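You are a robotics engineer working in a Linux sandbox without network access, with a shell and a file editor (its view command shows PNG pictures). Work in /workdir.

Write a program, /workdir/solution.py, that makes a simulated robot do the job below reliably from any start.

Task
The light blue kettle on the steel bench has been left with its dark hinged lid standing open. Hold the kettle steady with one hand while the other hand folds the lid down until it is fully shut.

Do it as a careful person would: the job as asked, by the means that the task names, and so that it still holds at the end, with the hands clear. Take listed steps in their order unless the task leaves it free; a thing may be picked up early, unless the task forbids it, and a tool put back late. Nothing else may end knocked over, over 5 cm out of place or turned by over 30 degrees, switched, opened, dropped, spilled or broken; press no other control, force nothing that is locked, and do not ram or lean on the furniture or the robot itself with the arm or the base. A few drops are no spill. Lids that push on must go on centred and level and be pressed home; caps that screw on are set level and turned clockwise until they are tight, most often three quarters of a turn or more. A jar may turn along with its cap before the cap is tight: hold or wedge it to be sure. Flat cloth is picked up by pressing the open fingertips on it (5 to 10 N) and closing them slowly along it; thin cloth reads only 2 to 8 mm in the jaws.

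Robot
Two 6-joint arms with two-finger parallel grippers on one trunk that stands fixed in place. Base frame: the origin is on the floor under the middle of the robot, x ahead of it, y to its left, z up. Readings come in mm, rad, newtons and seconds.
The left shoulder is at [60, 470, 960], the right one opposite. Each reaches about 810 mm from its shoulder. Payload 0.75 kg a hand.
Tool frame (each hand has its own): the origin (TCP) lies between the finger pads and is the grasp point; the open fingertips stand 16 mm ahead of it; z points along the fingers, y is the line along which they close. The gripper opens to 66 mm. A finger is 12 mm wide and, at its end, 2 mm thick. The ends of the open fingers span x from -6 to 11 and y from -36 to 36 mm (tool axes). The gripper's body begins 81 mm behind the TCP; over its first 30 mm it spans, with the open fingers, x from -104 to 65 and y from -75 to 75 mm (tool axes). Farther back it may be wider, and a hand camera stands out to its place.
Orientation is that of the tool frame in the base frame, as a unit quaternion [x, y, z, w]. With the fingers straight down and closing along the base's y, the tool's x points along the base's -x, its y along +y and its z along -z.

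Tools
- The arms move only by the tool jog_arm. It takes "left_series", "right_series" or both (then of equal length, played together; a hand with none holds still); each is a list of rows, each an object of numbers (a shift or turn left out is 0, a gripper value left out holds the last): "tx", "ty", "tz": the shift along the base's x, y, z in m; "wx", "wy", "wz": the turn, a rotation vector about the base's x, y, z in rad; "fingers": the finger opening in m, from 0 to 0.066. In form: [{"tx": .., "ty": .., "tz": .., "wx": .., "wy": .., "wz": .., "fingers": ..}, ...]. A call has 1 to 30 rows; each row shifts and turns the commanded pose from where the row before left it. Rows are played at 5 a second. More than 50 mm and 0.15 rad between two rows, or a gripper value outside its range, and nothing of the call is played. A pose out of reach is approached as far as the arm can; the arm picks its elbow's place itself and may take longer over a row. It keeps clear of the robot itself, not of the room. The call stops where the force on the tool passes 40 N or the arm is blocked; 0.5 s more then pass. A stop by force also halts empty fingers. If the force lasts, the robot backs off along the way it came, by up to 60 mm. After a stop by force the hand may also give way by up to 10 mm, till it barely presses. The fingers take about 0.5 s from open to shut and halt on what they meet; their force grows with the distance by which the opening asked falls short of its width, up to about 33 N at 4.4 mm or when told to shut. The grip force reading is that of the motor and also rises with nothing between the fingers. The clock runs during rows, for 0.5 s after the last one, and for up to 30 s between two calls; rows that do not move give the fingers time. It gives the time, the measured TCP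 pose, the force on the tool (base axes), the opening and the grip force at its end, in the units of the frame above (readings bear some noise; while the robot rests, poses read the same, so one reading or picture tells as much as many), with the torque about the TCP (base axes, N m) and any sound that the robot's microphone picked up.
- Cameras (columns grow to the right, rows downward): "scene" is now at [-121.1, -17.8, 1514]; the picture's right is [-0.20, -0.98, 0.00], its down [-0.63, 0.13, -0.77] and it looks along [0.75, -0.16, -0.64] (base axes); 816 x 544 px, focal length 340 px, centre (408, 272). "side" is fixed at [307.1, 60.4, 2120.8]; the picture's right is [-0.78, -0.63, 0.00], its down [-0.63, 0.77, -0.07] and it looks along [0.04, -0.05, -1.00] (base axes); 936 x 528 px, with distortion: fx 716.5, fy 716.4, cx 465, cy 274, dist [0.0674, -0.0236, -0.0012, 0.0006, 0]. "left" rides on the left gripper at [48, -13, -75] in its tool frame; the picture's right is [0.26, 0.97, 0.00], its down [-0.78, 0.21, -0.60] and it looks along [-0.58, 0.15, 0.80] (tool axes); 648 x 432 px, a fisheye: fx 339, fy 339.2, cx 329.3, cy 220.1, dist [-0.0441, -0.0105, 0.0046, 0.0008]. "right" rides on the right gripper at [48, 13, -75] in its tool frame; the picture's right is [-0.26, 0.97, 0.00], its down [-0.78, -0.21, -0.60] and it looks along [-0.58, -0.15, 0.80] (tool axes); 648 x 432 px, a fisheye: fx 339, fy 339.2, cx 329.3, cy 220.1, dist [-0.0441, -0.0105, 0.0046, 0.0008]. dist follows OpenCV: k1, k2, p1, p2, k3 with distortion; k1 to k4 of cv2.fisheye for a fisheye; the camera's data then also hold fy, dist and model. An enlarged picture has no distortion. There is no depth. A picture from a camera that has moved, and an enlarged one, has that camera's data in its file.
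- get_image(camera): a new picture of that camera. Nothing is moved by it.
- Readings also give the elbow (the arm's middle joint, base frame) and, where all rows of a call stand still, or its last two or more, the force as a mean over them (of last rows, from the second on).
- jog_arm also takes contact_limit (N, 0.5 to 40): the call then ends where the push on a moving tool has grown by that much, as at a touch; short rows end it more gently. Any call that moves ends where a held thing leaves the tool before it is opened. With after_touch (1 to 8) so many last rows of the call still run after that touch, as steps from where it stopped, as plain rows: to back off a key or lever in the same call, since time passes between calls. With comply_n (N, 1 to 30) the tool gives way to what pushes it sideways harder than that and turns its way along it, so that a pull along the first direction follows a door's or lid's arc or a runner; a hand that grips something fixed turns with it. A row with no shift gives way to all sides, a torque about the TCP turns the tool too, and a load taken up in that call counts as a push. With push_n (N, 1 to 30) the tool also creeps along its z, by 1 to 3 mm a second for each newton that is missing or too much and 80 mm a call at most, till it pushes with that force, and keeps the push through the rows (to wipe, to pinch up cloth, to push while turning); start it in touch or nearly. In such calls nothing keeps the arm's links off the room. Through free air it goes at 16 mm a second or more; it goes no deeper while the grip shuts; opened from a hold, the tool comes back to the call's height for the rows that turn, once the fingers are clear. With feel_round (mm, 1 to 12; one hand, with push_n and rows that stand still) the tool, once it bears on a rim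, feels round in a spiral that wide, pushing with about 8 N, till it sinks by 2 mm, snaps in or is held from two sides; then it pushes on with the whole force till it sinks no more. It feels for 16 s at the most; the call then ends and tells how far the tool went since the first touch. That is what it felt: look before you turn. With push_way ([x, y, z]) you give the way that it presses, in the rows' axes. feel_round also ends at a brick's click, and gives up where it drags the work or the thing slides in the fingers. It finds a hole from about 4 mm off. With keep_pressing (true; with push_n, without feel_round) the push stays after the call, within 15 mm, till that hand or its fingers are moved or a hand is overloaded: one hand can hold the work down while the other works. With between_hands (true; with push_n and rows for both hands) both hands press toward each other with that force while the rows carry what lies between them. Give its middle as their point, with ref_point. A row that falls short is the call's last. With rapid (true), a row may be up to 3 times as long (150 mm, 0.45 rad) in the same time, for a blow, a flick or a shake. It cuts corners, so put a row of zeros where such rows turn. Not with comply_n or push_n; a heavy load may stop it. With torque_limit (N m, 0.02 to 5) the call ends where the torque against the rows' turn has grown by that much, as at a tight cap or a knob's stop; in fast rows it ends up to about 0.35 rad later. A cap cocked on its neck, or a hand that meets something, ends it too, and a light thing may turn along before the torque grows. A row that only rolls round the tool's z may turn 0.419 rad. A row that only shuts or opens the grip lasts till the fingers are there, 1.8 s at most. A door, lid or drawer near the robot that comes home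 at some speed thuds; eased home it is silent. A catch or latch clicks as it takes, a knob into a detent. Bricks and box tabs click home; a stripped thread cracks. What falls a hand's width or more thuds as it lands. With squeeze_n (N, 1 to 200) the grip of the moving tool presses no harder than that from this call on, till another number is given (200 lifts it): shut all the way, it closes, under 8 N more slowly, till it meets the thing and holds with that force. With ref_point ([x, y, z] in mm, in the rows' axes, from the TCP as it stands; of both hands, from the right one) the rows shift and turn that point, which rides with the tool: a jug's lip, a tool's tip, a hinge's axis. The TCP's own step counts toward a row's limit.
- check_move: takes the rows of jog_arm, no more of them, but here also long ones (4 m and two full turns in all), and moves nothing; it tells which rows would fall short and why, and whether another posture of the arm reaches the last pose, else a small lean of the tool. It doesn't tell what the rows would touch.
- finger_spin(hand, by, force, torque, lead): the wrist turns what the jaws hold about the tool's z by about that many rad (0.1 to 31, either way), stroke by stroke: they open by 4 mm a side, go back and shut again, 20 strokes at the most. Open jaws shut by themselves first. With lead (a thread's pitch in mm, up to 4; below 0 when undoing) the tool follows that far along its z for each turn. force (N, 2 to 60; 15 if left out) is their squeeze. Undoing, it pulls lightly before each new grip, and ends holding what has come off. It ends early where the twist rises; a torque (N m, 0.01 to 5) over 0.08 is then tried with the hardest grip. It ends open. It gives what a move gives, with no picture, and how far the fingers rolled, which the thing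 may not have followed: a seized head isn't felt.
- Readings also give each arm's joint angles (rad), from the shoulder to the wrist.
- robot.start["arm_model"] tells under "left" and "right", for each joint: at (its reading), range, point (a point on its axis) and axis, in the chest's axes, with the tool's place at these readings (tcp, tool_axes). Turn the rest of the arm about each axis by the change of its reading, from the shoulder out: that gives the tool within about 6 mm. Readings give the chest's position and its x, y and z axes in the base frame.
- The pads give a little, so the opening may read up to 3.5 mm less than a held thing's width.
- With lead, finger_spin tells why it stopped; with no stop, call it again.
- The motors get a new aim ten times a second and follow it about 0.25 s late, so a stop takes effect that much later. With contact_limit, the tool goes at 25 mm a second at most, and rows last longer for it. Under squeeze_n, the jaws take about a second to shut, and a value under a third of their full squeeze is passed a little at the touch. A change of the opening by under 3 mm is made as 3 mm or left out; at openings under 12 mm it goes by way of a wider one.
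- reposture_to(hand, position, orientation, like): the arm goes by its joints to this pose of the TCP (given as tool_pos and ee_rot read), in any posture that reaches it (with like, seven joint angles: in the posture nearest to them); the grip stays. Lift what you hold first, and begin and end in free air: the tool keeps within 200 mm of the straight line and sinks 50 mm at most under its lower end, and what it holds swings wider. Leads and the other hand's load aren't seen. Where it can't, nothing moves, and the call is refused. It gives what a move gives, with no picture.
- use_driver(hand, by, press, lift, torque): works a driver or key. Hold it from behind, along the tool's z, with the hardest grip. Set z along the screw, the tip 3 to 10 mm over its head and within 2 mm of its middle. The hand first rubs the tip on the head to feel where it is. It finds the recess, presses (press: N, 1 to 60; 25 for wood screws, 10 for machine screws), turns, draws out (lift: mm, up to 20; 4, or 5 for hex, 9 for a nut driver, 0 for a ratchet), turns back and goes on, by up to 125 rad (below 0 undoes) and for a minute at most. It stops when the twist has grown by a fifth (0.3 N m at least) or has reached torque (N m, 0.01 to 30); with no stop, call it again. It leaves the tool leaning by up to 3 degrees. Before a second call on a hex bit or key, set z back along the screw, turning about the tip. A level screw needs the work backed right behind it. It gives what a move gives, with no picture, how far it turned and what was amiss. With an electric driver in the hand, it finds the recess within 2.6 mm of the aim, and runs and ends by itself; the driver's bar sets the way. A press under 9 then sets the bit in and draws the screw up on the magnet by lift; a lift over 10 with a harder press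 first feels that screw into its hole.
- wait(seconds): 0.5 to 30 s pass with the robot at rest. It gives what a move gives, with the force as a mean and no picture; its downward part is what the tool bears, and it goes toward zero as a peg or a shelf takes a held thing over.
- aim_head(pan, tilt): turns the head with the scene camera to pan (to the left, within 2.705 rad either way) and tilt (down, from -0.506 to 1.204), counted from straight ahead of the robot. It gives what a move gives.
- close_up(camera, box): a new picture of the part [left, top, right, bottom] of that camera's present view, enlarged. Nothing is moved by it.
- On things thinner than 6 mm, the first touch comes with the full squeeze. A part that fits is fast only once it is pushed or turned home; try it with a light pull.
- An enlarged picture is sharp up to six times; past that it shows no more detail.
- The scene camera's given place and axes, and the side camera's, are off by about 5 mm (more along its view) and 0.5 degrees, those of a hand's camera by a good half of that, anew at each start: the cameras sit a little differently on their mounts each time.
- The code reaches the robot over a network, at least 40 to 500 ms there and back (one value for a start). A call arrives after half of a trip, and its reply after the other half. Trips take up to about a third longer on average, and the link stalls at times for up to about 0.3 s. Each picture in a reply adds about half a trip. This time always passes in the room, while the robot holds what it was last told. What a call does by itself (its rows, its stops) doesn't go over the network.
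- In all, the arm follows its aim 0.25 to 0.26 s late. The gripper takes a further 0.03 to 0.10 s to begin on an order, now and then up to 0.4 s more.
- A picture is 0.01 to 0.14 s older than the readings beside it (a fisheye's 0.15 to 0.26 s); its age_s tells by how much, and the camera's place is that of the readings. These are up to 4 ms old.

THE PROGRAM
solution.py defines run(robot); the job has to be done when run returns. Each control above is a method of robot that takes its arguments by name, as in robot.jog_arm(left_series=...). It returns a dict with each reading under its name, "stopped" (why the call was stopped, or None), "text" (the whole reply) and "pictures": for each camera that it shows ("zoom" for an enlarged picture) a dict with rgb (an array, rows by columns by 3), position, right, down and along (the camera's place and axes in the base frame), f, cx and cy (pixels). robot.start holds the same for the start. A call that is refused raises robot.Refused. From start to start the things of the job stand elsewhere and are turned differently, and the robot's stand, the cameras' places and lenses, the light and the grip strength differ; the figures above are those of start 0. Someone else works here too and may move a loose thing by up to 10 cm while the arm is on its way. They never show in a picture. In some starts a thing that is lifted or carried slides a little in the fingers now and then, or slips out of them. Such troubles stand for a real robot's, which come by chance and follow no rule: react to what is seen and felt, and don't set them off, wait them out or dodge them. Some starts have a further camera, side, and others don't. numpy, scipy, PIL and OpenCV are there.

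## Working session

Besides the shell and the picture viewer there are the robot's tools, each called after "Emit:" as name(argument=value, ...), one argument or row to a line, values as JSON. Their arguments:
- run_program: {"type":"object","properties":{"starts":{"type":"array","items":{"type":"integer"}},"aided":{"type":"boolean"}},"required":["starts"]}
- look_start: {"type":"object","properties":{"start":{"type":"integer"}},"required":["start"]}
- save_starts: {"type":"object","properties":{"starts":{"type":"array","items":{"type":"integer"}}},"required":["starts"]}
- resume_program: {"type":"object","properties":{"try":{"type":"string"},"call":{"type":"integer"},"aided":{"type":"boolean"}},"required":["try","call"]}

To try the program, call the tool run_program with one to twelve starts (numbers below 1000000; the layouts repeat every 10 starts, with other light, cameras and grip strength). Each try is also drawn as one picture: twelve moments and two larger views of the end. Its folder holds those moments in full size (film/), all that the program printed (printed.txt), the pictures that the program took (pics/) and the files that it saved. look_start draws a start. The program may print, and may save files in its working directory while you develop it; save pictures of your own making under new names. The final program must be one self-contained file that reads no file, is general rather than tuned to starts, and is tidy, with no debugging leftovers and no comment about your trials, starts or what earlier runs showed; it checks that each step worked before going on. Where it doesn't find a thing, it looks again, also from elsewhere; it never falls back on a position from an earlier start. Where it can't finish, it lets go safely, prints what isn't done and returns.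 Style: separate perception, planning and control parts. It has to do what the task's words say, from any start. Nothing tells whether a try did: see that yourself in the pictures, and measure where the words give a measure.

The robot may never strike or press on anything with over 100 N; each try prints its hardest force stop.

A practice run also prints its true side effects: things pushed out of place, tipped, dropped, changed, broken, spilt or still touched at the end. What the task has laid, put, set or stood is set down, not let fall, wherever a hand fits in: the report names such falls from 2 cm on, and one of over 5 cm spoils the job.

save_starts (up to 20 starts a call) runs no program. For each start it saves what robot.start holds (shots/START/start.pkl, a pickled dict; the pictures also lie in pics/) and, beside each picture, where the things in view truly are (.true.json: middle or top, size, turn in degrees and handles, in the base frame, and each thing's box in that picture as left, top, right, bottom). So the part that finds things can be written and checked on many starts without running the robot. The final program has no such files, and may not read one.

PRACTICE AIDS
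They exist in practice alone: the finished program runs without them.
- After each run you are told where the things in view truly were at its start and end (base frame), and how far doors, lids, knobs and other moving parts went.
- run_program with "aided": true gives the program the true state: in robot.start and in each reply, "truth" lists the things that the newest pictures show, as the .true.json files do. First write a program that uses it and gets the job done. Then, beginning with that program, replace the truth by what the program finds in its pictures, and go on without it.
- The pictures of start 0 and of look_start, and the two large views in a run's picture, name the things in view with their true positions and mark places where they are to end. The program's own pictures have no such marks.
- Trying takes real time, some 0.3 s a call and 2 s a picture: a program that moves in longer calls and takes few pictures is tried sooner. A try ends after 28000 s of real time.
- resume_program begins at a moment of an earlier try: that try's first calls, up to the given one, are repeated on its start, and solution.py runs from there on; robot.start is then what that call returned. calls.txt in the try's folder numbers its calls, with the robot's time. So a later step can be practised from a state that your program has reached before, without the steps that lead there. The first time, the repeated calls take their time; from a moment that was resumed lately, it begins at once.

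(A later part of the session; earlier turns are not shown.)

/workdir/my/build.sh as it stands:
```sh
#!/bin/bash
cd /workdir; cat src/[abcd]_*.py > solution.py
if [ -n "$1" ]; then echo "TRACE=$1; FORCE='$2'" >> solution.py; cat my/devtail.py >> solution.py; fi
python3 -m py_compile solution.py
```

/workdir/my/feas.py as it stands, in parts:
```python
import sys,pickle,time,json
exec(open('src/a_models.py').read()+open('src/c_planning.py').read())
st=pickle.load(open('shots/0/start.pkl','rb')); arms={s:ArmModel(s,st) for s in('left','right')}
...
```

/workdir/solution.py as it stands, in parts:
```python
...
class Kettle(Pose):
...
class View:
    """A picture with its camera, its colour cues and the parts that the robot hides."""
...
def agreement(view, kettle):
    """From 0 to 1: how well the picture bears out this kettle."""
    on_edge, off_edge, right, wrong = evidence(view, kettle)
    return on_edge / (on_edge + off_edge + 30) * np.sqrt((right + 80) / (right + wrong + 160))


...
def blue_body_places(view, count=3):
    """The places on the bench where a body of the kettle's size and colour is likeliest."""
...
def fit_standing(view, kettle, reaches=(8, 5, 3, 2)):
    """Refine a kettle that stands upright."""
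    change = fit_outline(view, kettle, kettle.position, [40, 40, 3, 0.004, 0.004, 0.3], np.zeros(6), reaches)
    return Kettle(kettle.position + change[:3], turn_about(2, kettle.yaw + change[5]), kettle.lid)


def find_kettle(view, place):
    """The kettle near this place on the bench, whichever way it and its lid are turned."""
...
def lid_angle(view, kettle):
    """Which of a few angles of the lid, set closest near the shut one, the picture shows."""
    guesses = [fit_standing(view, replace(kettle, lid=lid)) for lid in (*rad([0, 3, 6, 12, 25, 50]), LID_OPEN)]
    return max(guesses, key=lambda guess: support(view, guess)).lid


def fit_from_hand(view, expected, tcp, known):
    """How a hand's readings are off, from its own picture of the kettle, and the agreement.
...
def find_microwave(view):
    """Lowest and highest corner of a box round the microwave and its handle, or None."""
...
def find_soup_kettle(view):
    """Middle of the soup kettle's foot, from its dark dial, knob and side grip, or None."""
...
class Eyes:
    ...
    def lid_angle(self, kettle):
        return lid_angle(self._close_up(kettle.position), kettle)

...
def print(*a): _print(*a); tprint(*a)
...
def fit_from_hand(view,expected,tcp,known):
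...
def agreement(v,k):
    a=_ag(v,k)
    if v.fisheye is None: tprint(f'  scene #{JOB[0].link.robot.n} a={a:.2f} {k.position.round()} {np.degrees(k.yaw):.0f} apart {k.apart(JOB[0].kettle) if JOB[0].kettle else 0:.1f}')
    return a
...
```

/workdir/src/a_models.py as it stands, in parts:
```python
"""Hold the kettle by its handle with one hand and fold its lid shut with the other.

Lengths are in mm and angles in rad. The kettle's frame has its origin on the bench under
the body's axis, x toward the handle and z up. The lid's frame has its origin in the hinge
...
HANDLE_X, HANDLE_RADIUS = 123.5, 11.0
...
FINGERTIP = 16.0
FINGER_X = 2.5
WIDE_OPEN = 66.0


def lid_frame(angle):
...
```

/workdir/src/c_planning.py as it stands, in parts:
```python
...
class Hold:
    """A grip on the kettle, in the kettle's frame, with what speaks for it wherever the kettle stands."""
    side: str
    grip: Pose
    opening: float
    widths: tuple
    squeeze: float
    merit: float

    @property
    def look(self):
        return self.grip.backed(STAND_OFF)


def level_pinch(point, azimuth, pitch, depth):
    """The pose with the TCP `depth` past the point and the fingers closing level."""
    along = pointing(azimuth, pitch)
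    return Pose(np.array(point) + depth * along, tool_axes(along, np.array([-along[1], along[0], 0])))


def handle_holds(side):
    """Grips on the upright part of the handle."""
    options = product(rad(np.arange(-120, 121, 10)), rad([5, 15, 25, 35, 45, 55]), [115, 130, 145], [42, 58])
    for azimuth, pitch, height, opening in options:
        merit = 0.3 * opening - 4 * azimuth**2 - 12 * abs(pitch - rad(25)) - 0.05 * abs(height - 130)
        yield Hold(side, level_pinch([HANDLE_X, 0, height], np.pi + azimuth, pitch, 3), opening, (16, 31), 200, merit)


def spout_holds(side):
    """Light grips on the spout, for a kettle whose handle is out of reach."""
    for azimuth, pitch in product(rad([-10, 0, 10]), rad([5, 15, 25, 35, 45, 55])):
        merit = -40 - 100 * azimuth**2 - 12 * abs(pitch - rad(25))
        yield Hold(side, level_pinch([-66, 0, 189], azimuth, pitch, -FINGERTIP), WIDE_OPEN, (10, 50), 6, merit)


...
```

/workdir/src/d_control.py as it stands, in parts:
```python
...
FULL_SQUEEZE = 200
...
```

```bash
cd /workdir; cat src/d_control.py; cat my/devtail.py
```

```text
# ======================================================================================
# Control
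# ======================================================================================

SIDES = ("left", "right")
ROW_KEYS = ("tx", "ty", "tz", "wx", "wy", "wz")
ROWS_PER_CALL = 30
FULL_SQUEEZE = 200
SAME_PLACE = 14.0
ATTEMPTS = 6


class Link:
    """The robot, with its newest readings and whether it has heard the lid's catch."""

    def __init__(self, robot):
        self.robot, self.readings, self.clicked = robot, robot.start, False

    def call(self, control, **arguments):
        try:
            reply = getattr(self.robot, control)(**arguments)
        except self.robot.Refused as refusal:
            raise Setback(f"{control} was refused: {refusal}") from refusal
        self.clicked |= any("heard" in line and "click" in line for line in reply["text"].splitlines())
        if "left_tool_pos" in reply:
            self.readings = reply
        return reply


class Hand:
    """Moves one hand to true poses, allowing for the error that its camera has shown."""

    def __init__(self, link, arm):
        self.link, self.arm, self.side = link, arm, arm.side
        self.error = np.zeros(6)
        self.home = self.reading
        self.way_out = []

    @property
    def reading(self):
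        readings = self.link.readings
        return Pose(np.array(readings[f"{self.side}_tool_pos"], float),
                    Rotation.from_quat(readings[f"{self.side}_ee_rot"]).as_matrix())

    @property
    def width(self):
        return self.link.readings[f"{self.side}_grip_width"]

    def spheres(self):
        return self.arm.spheres(self.arm.postures([self.reading]), self.width)

    def aim(self, pose):
        """The reading at which the hand truly has this pose."""
        return Pose(pose.position + self.error[:3], turn(self.error[3:]) @ pose.axes)

    def miss(self, pose):
        return np.linalg.norm(self.aim(pose).position - self.reading.position)

    def _play(self, rows, **options):
        for first in range(0, len(rows), ROWS_PER_CALL):
            reply = self.link.call("jog_arm", **{f"{self.side}_series": rows[first:first + ROWS_PER_CALL]}, **options)
            if reply["stopped"]:
                raise Setback(f"the {self.side} arm stopped: {reply['stopped']}")

    def follow(self, readings, step):
        """Go through these poses, given as readings, in rows of at most `step` mm."""
        rows = []
        for start, end in zip([self.reading] + readings, readings):
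            shift, rotation = start.offset_to(end)
            count = int(max(np.linalg.norm(shift) / step, np.linalg.norm(rotation) / 0.11)) + 1
            rows += [dict(zip(ROW_KEYS, (np.r_[shift / 1000, rotation] / count).tolist()))] * count
        self._play(rows)

    def move(self, poses, step=12.0, within=4.0):
        """Go through these true poses and make good what friction leaves of the last one."""
        aims = [self.aim(pose) for pose in poses]
        self.follow(aims, step)
        for _ in range(3):
            shift, rotation = self.reading.offset_to(aims[-1])
            if np.linalg.norm(shift) < within and np.linalg.norm(rotation) < 0.02 * within:
                return
            self.follow([aims[-1].shifted(-0.25 * shift)], step)
        if self.miss(poses[-1]) > within + 10:
            raise Setback(f"the {self.side} hand stays {self.miss(poses[-1]):.0f} mm from its aim")

    def set_opening(self, opening, step=WIDE_OPEN, squeeze=FULL_SQUEEZE):
        """Bring the fingers to this opening, by at most `step` mm a row and with at most `squeeze` N."""
        count = int(abs(opening - self.width) / step) + 1
        widths = np.clip(np.linspace(self.width, opening, count + 1)[1:], 0, WIDE_OPEN)
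        self._play([{"fingers": width / 1000} for width in widths.tolist()] + [{}], squeeze_n=squeeze)


class Eyes:
    """Takes the pictures and asks the perception part what they show."""

    HEAD_AIMS = [(0.0, 0.68), (0.35, 0.8), (-0.35, 0.8), (0.0, 0.95)]

    def __init__(self, link, hands):
        self.link, self.hands = link, hands
        self.scene = None

    def _view(self, control, name, **arguments):
        picture = self.link.call(control, **arguments)["pictures"][name]
        centres, radii = zip(*(hand.spheres() for hand in self.hands.values()))
        return View(picture, (np.concatenate(centres, axis=1)[0], np.concatenate(radii)))

    def _close_up(self, place):
        middle = place + 150 * UP
        half = 200 * self.scene.pixels_per_mm(middle) * np.array([1.5, 1])
        centre = np.clip(self.scene.project(middle), half, self.scene.shape[::-1] - half)
        box = np.r_[centre - half, centre + half].astype(int).tolist()
        return self._view("close_up", "zoom", camera="scene", box=box)

    def search(self):
        """Find the kettle, turning the head elsewhere if it is not plainly seen."""
        sightings = []
        for pan, tilt in self.HEAD_AIMS:
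            self.link.call("aim_head", pan=pan, tilt=tilt)
            self.scene = self._view("get_image", "scene", camera="scene")
            for place in blue_body_places(self.scene):
                view = self._close_up(place)
                kettle = find_kettle(view, place)
                fit = agreement(view, kettle)
                seen_before = any(kettle.apart(other) < SAME_PLACE for other in sightings)
                if fit > (POOR_AGREEMENT if seen_before else GOOD_AGREEMENT):
                    return kettle
                if fit > POOR_AGREEMENT:
                    sightings.append(kettle)
        raise Setback("the kettle is not to be seen")

    def surroundings(self, kettle):
        """The microwave and the soup kettle; if one is not seen, its side of the bench's back is barred."""
        around, back = Surroundings(), kettle.position[0] + 130
        microwave, soup_kettle = find_microwave(self.scene), find_soup_kettle(self.scene)
        around.boxes.append(microwave or (np.array([back, -900, 0]), np.array([2000, kettle.position[1], 1200])))
        if soup_kettle is None:
            around.boxes.append((np.array([back, kettle.position[1] + 150, 0]), np.array([2000, 900, 1250])))
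        else:
            around.drums.append((soup_kettle, 175, BENCH_Z + 330))
        return around

    def has_moved(self, kettle):
        """Whether the head camera shows that the kettle is no longer where it was."""
        view = self._close_up(kettle.position)
        covered = MESH.render(view, kettle)[1] != EMPTY
        if view.clear[covered].sum() < 0.2 * covered.sum():
            return False
        now = fit_standing(view, kettle)
        return now.apart(kettle) > SAME_PLACE or agreement(view, now) < POOR_AGREEMENT

    def lid_angle(self, kettle):
        return lid_angle(self._close_up(kettle.position), kettle)

    def hand_error(self, hand, kettle):
        """The hand's error as its own picture of the kettle shows it, and the picture's agreement."""
        view = self._view("get_image", hand.side, camera=hand.side)
        return fit_from_hand(view, kettle, hand.reading.position, hand.error)


class Job:
    """The steps of the job, each checked before the next."""

    def __init__(self, robot):
        self.link = Link(robot)
        self.hands = {side: Hand(self.link, ArmModel(side, robot.start)) for side in SIDES}
        self.eyes = Eyes(self.link, self.hands)
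        self.kettle = self.planner = self.hold = None
        self.lid_touched = self.lid_pressed = False
        self.failed = []

    def attempt(self):
        self._locate()
        arms = {side: hand.arm for side, hand in self.hands.items()}
        self.planner = Planner(arms, self.eyes.surroundings(self.kettle), self.failed)
        for step, option in zip((self._take_hold, self._fold_lid), self.planner.choose(self.kettle)):
            try:
                step(self.hands[option.side], option)
            except Setback:
                self.failed.append(option)
                raise

    def is_done(self):
        """Whether the lid has been pressed or heard to catch and, with the hands away, is seen shut."""
        try:
            return (self.lid_pressed or self.link.clicked) and self._lid_is_shut(self.eyes.search())
        except Setback:
            return False

    def withdraw(self):
        """Take the one hand off the lid, then let go of the kettle, and bring both hands home."""
        for hand in sorted(self.hands.values(), key=self._is_holding):
            for step in (self._let_go, self._go_home):
                for _ in range(3):
                    try:
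                        step(hand)
                        break
                    except Setback as setback:
                        print(f"While withdrawing: {setback}.")
            hand.error = np.zeros(6)

    def _locate(self):
        """Look for the kettle; what failed while it stood elsewhere may be tried again."""
        before, self.kettle = self.kettle, self.eyes.search()
        if before is not None and before.apart(self.kettle) > 2 * SAME_PLACE:
            self.failed = []
        if not (self.lid_touched or self.link.clicked):
            self.kettle.lid = LID_OPEN

    def _placed(self, *poses):
        return [self.kettle.carry(pose) for pose in poses]

    def _is_holding(self, hand):
        return self.hold is not None and self.hold.side == hand.side

    def _lid_is_shut(self, kettle):
        return self.eyes.lid_angle(kettle) <= (rad(6) if self.link.clicked else 0)

    def _check_place(self):
        if self.eyes.has_moved(self.kettle):
            raise Setback("the kettle has been moved")

    def _check_hold(self):
        least, most = self.hold.widths
        width = self.hands[self.hold.side].width
        if not least < width < most:
            raise Setback(f"the kettle is not in the fingers (opening {width:.0f} mm)")

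    def _route(self, hand, goal):
        other = self.hands[SIDES[hand.side == "left"]]
        return self.planner.route(hand.side, hand.reading, goal, self.kettle, other.spheres())

    def _come_to(self, hand, look, opening):
        """Bring a hand to its stand-off pose, watching the kettle, and let it take its bearings."""
        look, = self._placed(look)
        route = self._route(hand, look)
        for part in (route[:-15], route[-15:-10], route[-10:-6], route[-6:-3], route[-3:]):
            if part:
                hand.follow(part, 35)
                self._check_place()
        if abs(hand.width - opening) > 3:
            hand.set_opening(opening)
        self._take_bearings(hand, look)

    def _take_bearings(self, hand, look):
        """Find the hand's error from one plain picture, or from two poorer ones that agree."""
        errors = []
        for other_look in (None, look.backed(25).shifted(10 * UP), look.backed(-15), look.shifted(25 * UP)):
            if other_look:
                hand.move([other_look], within=6)
            error, fit = self.eyes.hand_error(hand, self.kettle)
            seen_before = any(np.linalg.norm(error[:3] - other[:3]) < 6 for other in errors)
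            if fit > (POOR_AGREEMENT if seen_before else GOOD_AGREEMENT) and np.linalg.norm(error[:3]) < 55:
                hand.error = error
                return
            errors.append(error)
            self._check_place()
        raise Setback(f"the {hand.side} hand's camera does not show the kettle as expected")

    def _close_in(self, hand, goal):
        """Advance along the fingers from the stand-off pose, looking again on the way and at the end."""
        goal, = self._placed(goal)
        hand.way_out = [goal.backed(STAND_OFF)]
        for back in (48, 0):
            hand.move([goal.backed(back)])
            error, fit = self.eyes.hand_error(hand, self.kettle)
            strayed = np.linalg.norm(error[:3] - hand.error[:3]) > 20
            if fit > GOOD_AGREEMENT and not strayed:
                hand.error = error
            elif fit > GOOD_AGREEMENT or (back and fit < POOR_AGREEMENT):
                raise Setback(f"the {hand.side} hand's camera has lost the kettle")
            else:
                self._check_place()
        if hand.miss(goal) > 4:
            hand.move([goal])

    def _take_hold(self, hand, hold):
        self._come_to(hand, hold.look, hold.opening)
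        self._close_in(hand, hold.grip)
        self.hold = hold
        hand.set_opening(0, step=6, squeeze=hold.squeeze)
        self._check_hold()

    def _fold_lid(self, hand, fold):
        self._come_to(hand, fold.look, WIDE_OPEN)
        if self.kettle.lid > 0:
            self._lower_lid(hand, fold)
        self._press_lid(hand, fold)

    def _lower_lid(self, hand, fold):
        """Take the lid's edge loosely between the fingers, lower it and draw the fingers from under it."""
        self._close_in(hand, fold.straddle)
        self._check_hold()
        if self.link.clicked and self._lid_is_shut(self.kettle):
            raise Setback("the lid has come down before it was taken")
        self.lid_touched = True
        arc, drawing_out = self._placed(*fold.lowering()), self._placed(*fold.drawing_out())
        hand.move(arc[:1], step=4, within=5)
        hand.set_opening(fold.opening, step=12, squeeze=5)
        hand.way_out = [arc[len(arc) // 2].backed(STAND_OFF)]
        hand.move(arc[1:-3], step=7, within=5)
        hand.way_out = drawing_out[-1:] + self._placed(fold.beside)
        hand.move(arc[-3:] + drawing_out, step=3.5, within=6)
        self.kettle.lid = 0.0

    def _press_lid(self, hand, fold):
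        """Press on the lid with the shut fingers, deeper each time until its catch has been heard."""
        beside, press = self._placed(fold.beside, fold.press)
        hand.move([beside], within=6)
        hand.way_out = [beside, beside.backed(45)]
        if self.eyes.lid_angle(self.kettle) > rad(25):
            self.kettle.lid = LID_OPEN
            raise Setback("the lid still stands open")
        hand.set_opening(0)
        for depth in (3, 7, 12):
            self._check_hold()
            hand.move([press.shifted(18 * UP)])
            hand.follow([hand.aim(press.shifted(-depth * UP))], 4)
            hand.move([press.shifted(18 * UP), beside], within=8)
            if self.link.clicked:
                break
        self.lid_pressed = True

    def _let_go(self, hand):
        if self._is_holding(hand):
            hand.set_opening(self.hold.opening, step=10)
            self.hold = None
        way_out, hand.way_out = hand.way_out, hand.way_out[-1:]
        if way_out:
            hand.move(way_out, within=10)
        hand.way_out = []

    def _go_home(self, hand):
        if np.linalg.norm(hand.reading.position - hand.home.position) > 40:
            if self.hold is None and self.eyes.has_moved(self.kettle):
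                with suppress(Setback):
                    self._locate()
            hand.follow(self._route(hand, hand.home), 35)


def run(robot):
    job = Job(robot)
    for _ in range(ATTEMPTS):
        try:
            job.attempt()
        except Setback as setback:
            print(f"Setback: {setback}.")
        finally:
            job.withdraw()
        if job.is_done():
            print("Done: the lid is shut and the hands are clear.")
            return
    print("Not done: the kettle's lid could not be folded shut.")


# ---------------- development wrapper (not part of the final program) ----------------
import pickle as _pickle
_run = run
_LOG = []
_TR=[]
def tprint(*a): _TR.append(' '.join(str(x) for x in a))
_print=print
def print(*a): _print(*a); tprint(*a)
def _true(r):
    T={x['name']:x for x in (r.get('truth') or [])}
    return T
class _Proxy:
    def __init__(s, robot):
        s._r=robot; s.start=robot.start; s.Refused=robot.Refused; s.n=0; s.last=robot.start; s.T=_true(robot.start)
    def __getattr__(s, name):
        def call(**a):
            r=getattr(s._r,name)(**a); s.n+=1
            if 'left_tool_pos' in r: s.last=r
            s.T.update(_true(r))
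            heard=[l for l in r['text'].splitlines() if 'heard' in l]
            if heard or r.get('stopped'): print(f'  #{s.n} {name}',heard,r.get('stopped'))
            if r.get('pictures'): _LOG.append(dict(n=s.n,pics=r['pictures'],r={k:v for k,v in s.last.items() if k not in('pictures','truth')},T=dict(s.T)))
            if TRACE and name=='jog_arm':
                side='left' if 'left_series' in a else 'right'
                q=s._r.close_up(camera='scene',box=[250,120,570,400]) if TRACE>1 and JOB[0].hold is not None else r; s.n+=q is not r
                s.T.update(_true(q)); heard=[l for l in q['text'].splitlines() if 'heard' in l and q is not r]
                if heard: r['text']+='\n'+'\n'.join(heard)
                tprint(f"  #{s.n} t{r['time_s']} {side[0]} rows{len(a[side+'_series'])} p{np.round(r[side+'_tool_pos']).astype(int)} w{r[side+'_grip_width']} F{np.round(r[side+'_wrist_force']).astype(int)} lid {s.T.get('kettle lid',{}).get('now')} k{s.T.get('kettle',{}).get('centre')},{s.T.get('kettle',{}).get('yaw')}",*heard)
            return r
        return call
JOB=[None]
_init=Job.__init__
def _i(s,r): _init(s,r); JOB[0]=s
Job.__init__=_i
_ffh=fit_from_hand
def fit_from_hand(view,expected,tcp,known):
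    e,a=_ffh(view,expected,tcp,known); tprint(f'  handfit #{JOB[0].link.robot.n} {e[:3].round(1)} {np.degrees(e[3:]).round(1)} a={a:.2f}')
    _LOG[-1].update(expected=(expected.position,expected.axes,expected.lid),known=known,error=e); return e,a
_choose=Planner.choose
def _c(s,k):
    h,f=_choose(s,k); tprint(f"  kettle {k.position.round()} {np.degrees(k.yaw):.0f} lid {np.degrees(k.lid):.0f} | {h.side[0]} along{h.grip.axes[:,2].round(2)} at{h.grip.position.round()} o{h.opening} | fold {np.degrees(f.first).round()} {np.degrees(f.last).round()} up {f.straddle.axes[2,0]>0} w{f.opening:.0f} s{np.degrees(f._slant(LID_OPEN)):.0f} | mw {[b[0].round().tolist() for b in s.surroundings.boxes]} soup {[d[0].round().tolist() for d in s.surroundings.drums]}"); return h,f
Planner.choose=_c
_la=lid_angle
def lid_angle(v,k):
    a=_la(v,k); tprint(f'  lid_angle #{JOB[0].link.robot.n} {np.degrees(a):.0f}'); return a
_ag=agreement
def agreement(v,k):
    a=_ag(v,k)
    if v.fisheye is None: tprint(f'  scene #{JOB[0].link.robot.n} a={a:.2f} {k.position.round()} {np.degrees(k.yaw):.0f} apart {k.apart(JOB[0].kettle) if JOB[0].kettle else 0:.1f}')
    return a
if 'spout' in FORCE:
    def handle_holds(side): return []
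if 'narrow' in FORCE:
    _hh=handle_holds
    def handle_holds(side): return [h for h in _hh(side) if h.opening<50]
if 'slant' in FORCE:
    _rf=Planner._rate_fold
    Planner._rate_fold=lambda s,f,k: _rf(s,f,k) if f._slant(LID_OPEN)>rad(30) else None
if 'behind' in FORCE:
    _rf=Planner._rate_fold
    Planner._rate_fold=lambda s,f,k: _rf(s,f,k) if f._slant(LID_OPEN)<rad(-20) else None
if 'pitch' in FORCE:
    _rf=Planner._rate_fold
    Planner._rate_fold=lambda s,f,k: _rf(s,f,k) if f.first[1]>rad(40) and abs(f.first[0])<rad(55) else None
if FORCE and 'moved' not in FORCE: ATTEMPTS=2
if 'moved' in FORCE:
    _S=dict(first=True,checks=0,looks=0)
    _search=Eyes.search; _hm=Eyes.has_moved; _he=Eyes.hand_error
    def _se(s):
        k=_search(s)
        if not _S['first']: return k
        _S['first']=False
        y=np.degrees(k.yaw)%360
        d,dy,_S['checks'],_S['looks']=((0,90),10,4,0) if abs(y-180)<5 else ((0,60),0,5,1) if abs(y-164)<3 else ((0,25),0,5,1) if abs(y-230)<3 else ((40,0),-15,5,0) if abs(y-91)<5 else ((10,-45),0,6,2)
        print('FAKE',d,dy,_S)
        return Kettle(k.position+k.axes@[d[0],d[1],0],turn_about(2,k.yaw+rad(dy)),k.lid)
    def _m(s,k):
        _S['checks']-=1
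        return False if _S['checks']>=0 else _hm(s,k)
    def _h(s,hand,k):
        _S['looks']-=1
        if _S['looks']<0: _S['checks']=0
        return (np.zeros(6),0.9) if _S['looks']>=0 else _he(s,hand,k)
    Eyes.search=_se; Eyes.has_moved=_m; Eyes.hand_error=_h
def run(robot):
    try: _run(_Proxy(robot))
    finally: _pickle.dump(_LOG,open('log.pkl','wb')); open('trace.txt','w').write('\n'.join(_TR)+'\n')
```

```bash
cd /workdir; python3 - <<'EOF'
import re
p='src/a_models.py'; s=open(p).read()
s=s.replace('''"""Hold the kettle by its handle with one hand and fold its lid shut with the other.

Lengths''','''"""Hold the kettle steady with one hand and fold its lid shut with the other.

The head camera finds the kettle, and each hand's own camera corrects that hand's readings.
One hand grips the handle (the spout, if the handle is out of reach). The other takes the
lid's edge, lowers it and presses it home. Then both let go, and the lid is looked at again.

Lengths''')
s=s.replace("WIDE_OPEN = 66.0\n","WIDE_OPEN = 66.0\nFULL_SQUEEZE, LIGHT_SQUEEZE = 200, 6\n")
open(p,'w').write(s)
p='src/c_planning.py'; s=open(p).read()
s=s.replace('''        yield Hold(side, level_pinch([HANDLE_X, 0, height], np.pi + azimuth, pitch, 3), opening, (16, 31), 200, merit)
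''','''        grip = level_pinch([HANDLE_X, 0, height], np.pi + azimuth, pitch, 3)
        yield Hold(side, grip, opening, (16, 31), FULL_SQUEEZE, merit)
''')
s=s.replace('''        yield Hold(side, level_pinch([-66, 0, 189], azimuth, pitch, -FINGERTIP), WIDE_OPEN, (10, 50), 6, merit)
''','''        grip = level_pinch([-66, 0, 189], azimuth, pitch, -FINGERTIP)
        yield Hold(side, grip, WIDE_OPEN, (10, 50), LIGHT_SQUEEZE, merit)
''')
s=s.replace('''    """A grip on the kettle, in the kettle's frame, with what speaks for it wherever the kettle stands."""
''','''    """A grip on the kettle, in the kettle's frame.

    The fingers come in at `opening` and read between the two `widths` once they hold;
    `merit` is what speaks for the grip wherever the kettle stands.
    """
''')
open(p,'w').write(s)
p='src/d_control.py'; s=open(p).read()
s=s.replace("FULL_SQUEEZE = 200\n","")
open(p,'w').write(s)
EOF
my/build.sh; awk 'length>120{print FILENAME": "FNR": "length}' solution.py; python3 -m pyflakes solution.py 2>&1 | head; python3 - <<'EOF'
import ast,re,collections
s=open('/workdir/solution.py').read()
t=ast.parse(s)
names=set()
for n in ast.walk(t):
    if isinstance(n,(ast.FunctionDef,ast.ClassDef)): names.add(n.name)
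    if isinstance(n,ast.Name) and isinstance(n.ctx,ast.Store): names.add(n.id)
    if isinstance(n,ast.alias): names.add((n.asname or n.name))
    if isinstance(n,ast.Attribute) and isinstance(n.ctx,ast.Store): names.add(n.attr)
    if isinstance(n,ast.arg): names.add(n.arg)
for n in sorted(names):
    if len(re.findall(r'\b'+re.escape(n)+r'\b',s))<2: print('once:',n)
EOF
grep -n -B4 -A3 '^# ====' solution.py | grep -c '^[0-9]*-$'; tail -c 300 solution.py | cat -A | tail -5; wc solution.py; grep -n -i 'truth\|TRACE\|pickle\|open(' solution.py
```

```text
python3.13: No module named pyflakes
once: run
12
            job.withdraw()$
        if job.is_done():$
            print("Done: the lid is shut and the hands are clear.")$
            return$
    print("Not done: the kettle's lid could not be folded shut.")$
 1237  6818 58704 solution.py
```

```bash
cd /workdir; export OMP_NUM_THREADS=1; ls shots | head -30 | tr '\n' ' '; cat > my/t_edge.py <<'EOF'
import sys,pickle,time,warnings,traceback,copy
sys.path.insert(0,'/workdir')
import numpy as np
import solution as S
st=pickle.load(open('/workdir/shots/0/start.pkl','rb'))
warnings.simplefilter('error')
def tryit(n,f):
    t=time.time()
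    try: r=f(); print('ok ',n,str(r)[:110].replace('\n',' '),f'{time.time()-t:.1f}s')
    except Exception as e: print('ERR',n,repr(e)); traceback.print_exc(limit=-2)
for cam in ('scene','left'):
  for mode in ('real','black','white','masked'):
    p=dict(st['pictures'][cam])
    if mode=='black': p['rgb']=p['rgb']*0
    if mode=='white': p['rgb']=p['rgb']*0+255
    v=S.View(p)
    if mode=='masked': v.clear=v.clear*0
    for nm,pos in (('far',[400,-2500,900]),('behind',[-900,300,2400]),('here',[450,0,900])):
        if mode!='real' and nm!='here': continue
        k=S.Kettle(np.array(pos,float),np.eye(3))
        tag=f'{cam}/{mode}/{nm}'
        if cam=='scene':
            tryit(tag+' fit',lambda:S.agreement(v,S.fit_standing(v,k)))
            tryit(tag+' lid',lambda:S.lid_angle(v,k))
            if nm=='here':
                tryit(tag+' places',lambda:S.blue_body_places(v))
                tryit(tag+' mw',lambda:(S.find_microwave(v),S.find_soup_kettle(v)))
                tryit(tag+' find',lambda:S.agreement(v,S.find_kettle(v,k.position)))
        else:
            tryit(tag+' hand',lambda:S.fit_from_hand(v,k,np.array(st['left_tool_pos'],float),np.zeros(6)))
EOF
python3 my/t_edge.py
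```

```text
0 1 10 11 12 13 14 15 16 17 18 19 2 3 4 5 6 7 8 9 ok  scene/real/far fit 0.0 0.1s
ok  scene/real/far lid 0.0 0.6s
ok  scene/real/behind fit 0.0 0.1s
ok  scene/real/behind lid 0.0 0.6s
ok  scene/real/here fit 0.611617918828238 0.1s
ok  scene/real/here lid 1.4311699866353502 0.8s
ok  scene/real/here places [[446.  24. 900.]  [342. 320. 900.]] 0.1s
ok  scene/real/here mw ((array([ 596., -498.,  900.]), array([ 936.,  -38., 1175.])), array([716., 362., 900.])) 0.2s
ok  scene/real/here find 0.8481999920730953 4.4sTraceback (most recent call last):
  File "/workdir/my/t_edge.py", line 16, in <module>
    v=S.View(p)
  File "/workdir/solution.py", line 246, in __init__
    tint -= np.percentile(tint[total > 40], 40)
            ~~~~~~~~~~~~~^^^^^^^^^^^^^^^^^^^^^^
    return _quantile_unchecked(
        a, q, axis, out, overwrite_input, method, keepdims, weights)
    return _ureduce(a,
                    func=_quantile_ureduce_func,
    ...<5 lines>...
                    overwrite_input=overwrite_input,
                    method=method)
    r = func(a, **kwargs)
    result = _quantile(arr,
                       quantiles=q,
    ...<2 lines>...
                       out=out,
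                       weights=wgt)
    slices_having_nans = np.isnan(arr[-1, ...])
                                  ~~~^^^^^^^^^
IndexError: index -1 is out of bounds for axis 0 with size 0
```

```bash
cd /workdir; export OMP_NUM_THREADS=1; sed -i 's/tint -= np.percentile(tint\[total > 40\], 40)/tint -= np.percentile(tint[total >= min(40, total.max())], 40)/' src/b_perception.py; my/build.sh; python3 my/t_edge.py 2>&1 | cut -c1-150
```

```text
ok  scene/real/far fit 0.0 0.1s
ok  scene/real/far lid 0.0 0.7s
ok  scene/real/behind fit 0.0 0.1s
ok  scene/real/behind lid 0.0 0.7s
ok  scene/real/here fit 0.611617918828238 0.1s
ok  scene/real/here lid 1.4311699866353502 0.7s
ok  scene/real/here places [[446.  24. 900.]  [342. 320. 900.]] 0.1s
ok  scene/real/here mw ((array([ 596., -498.,  900.]), array([ 936.,  -38., 1175.])), array([716., 362., 900.])) 0.2s
ok  scene/real/here find 0.8481999920730953 4.3s
Traceback (most recent call last):
  File "/workdir/my/t_edge.py", line 16, in <module>
    v=S.View(p)
  File "/workdir/solution.py", line 250, in __init__
    self.light = np.log(((red + green) / 2 + 8) / level)
                        ~~~~~~~~~~~~~~~~~~~~~~~~^~~~~~~
RuntimeWarning: divide by zero encountered in divide
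```

```bash
cd /workdir; export OMP_NUM_THREADS=1; sed -i 's|self.light = np.log(((red + green) / 2 + 8) / level)|self.light = np.log(((red + green) / 2 + 8) / max(level, 1))|' src/b_perception.py; my/build.sh; python3 my/t_edge.py 2>&1 | cut -c1-150 | tail -n +10
```

```text
ok  scene/black/here fit 0.0 0.1s
ok  scene/black/here lid 0.0 0.6s
ok  scene/black/here places [] 0.1s
ok  scene/black/here mw (None, None) 0.1s
ok  scene/black/here find 0.0 4.3s
ok  scene/white/here fit 0.0 0.1s
ok  scene/white/here lid 0.0 0.6s
ok  scene/white/here places [] 0.1s
ok  scene/white/here mw (None, None) 0.1s
ok  scene/white/here find 0.0 4.0s
ok  scene/masked/here fit 0.0 0.1s
ok  scene/masked/here lid 0.0 0.5s
ok  scene/masked/here places [] 0.1s
ok  scene/masked/here mw (None, None) 0.1s
ok  scene/masked/here find 0.0 3.7s
ok  left/real/far hand (array([0., 0., 0., 0., 0., 0.]), np.float64(0.0)) 6.4s
ok  left/real/behind hand (array([0., 0., 0., 0., 0., 0.]), np.float64(0.0)) 7.2s
ok  left/real/here hand (array([ 2.46510521e+00,  2.80772056e-01, -2.09463127e+00, -1.45198413e-03,        -1.06095576e-02,  2.1056922 7.7s
ok  left/black/here hand (array([0., 0., 0., 0., 0., 0.]), np.float64(0.0)) 7.2s
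ok  left/white/here hand (array([0., 0., 0., 0., 0., 0.]), np.float64(0.0)) 7.5s
ok  left/masked/here hand (array([0., 0., 0., 0., 0., 0.]), np.float64(0.0)) 7.2s
```

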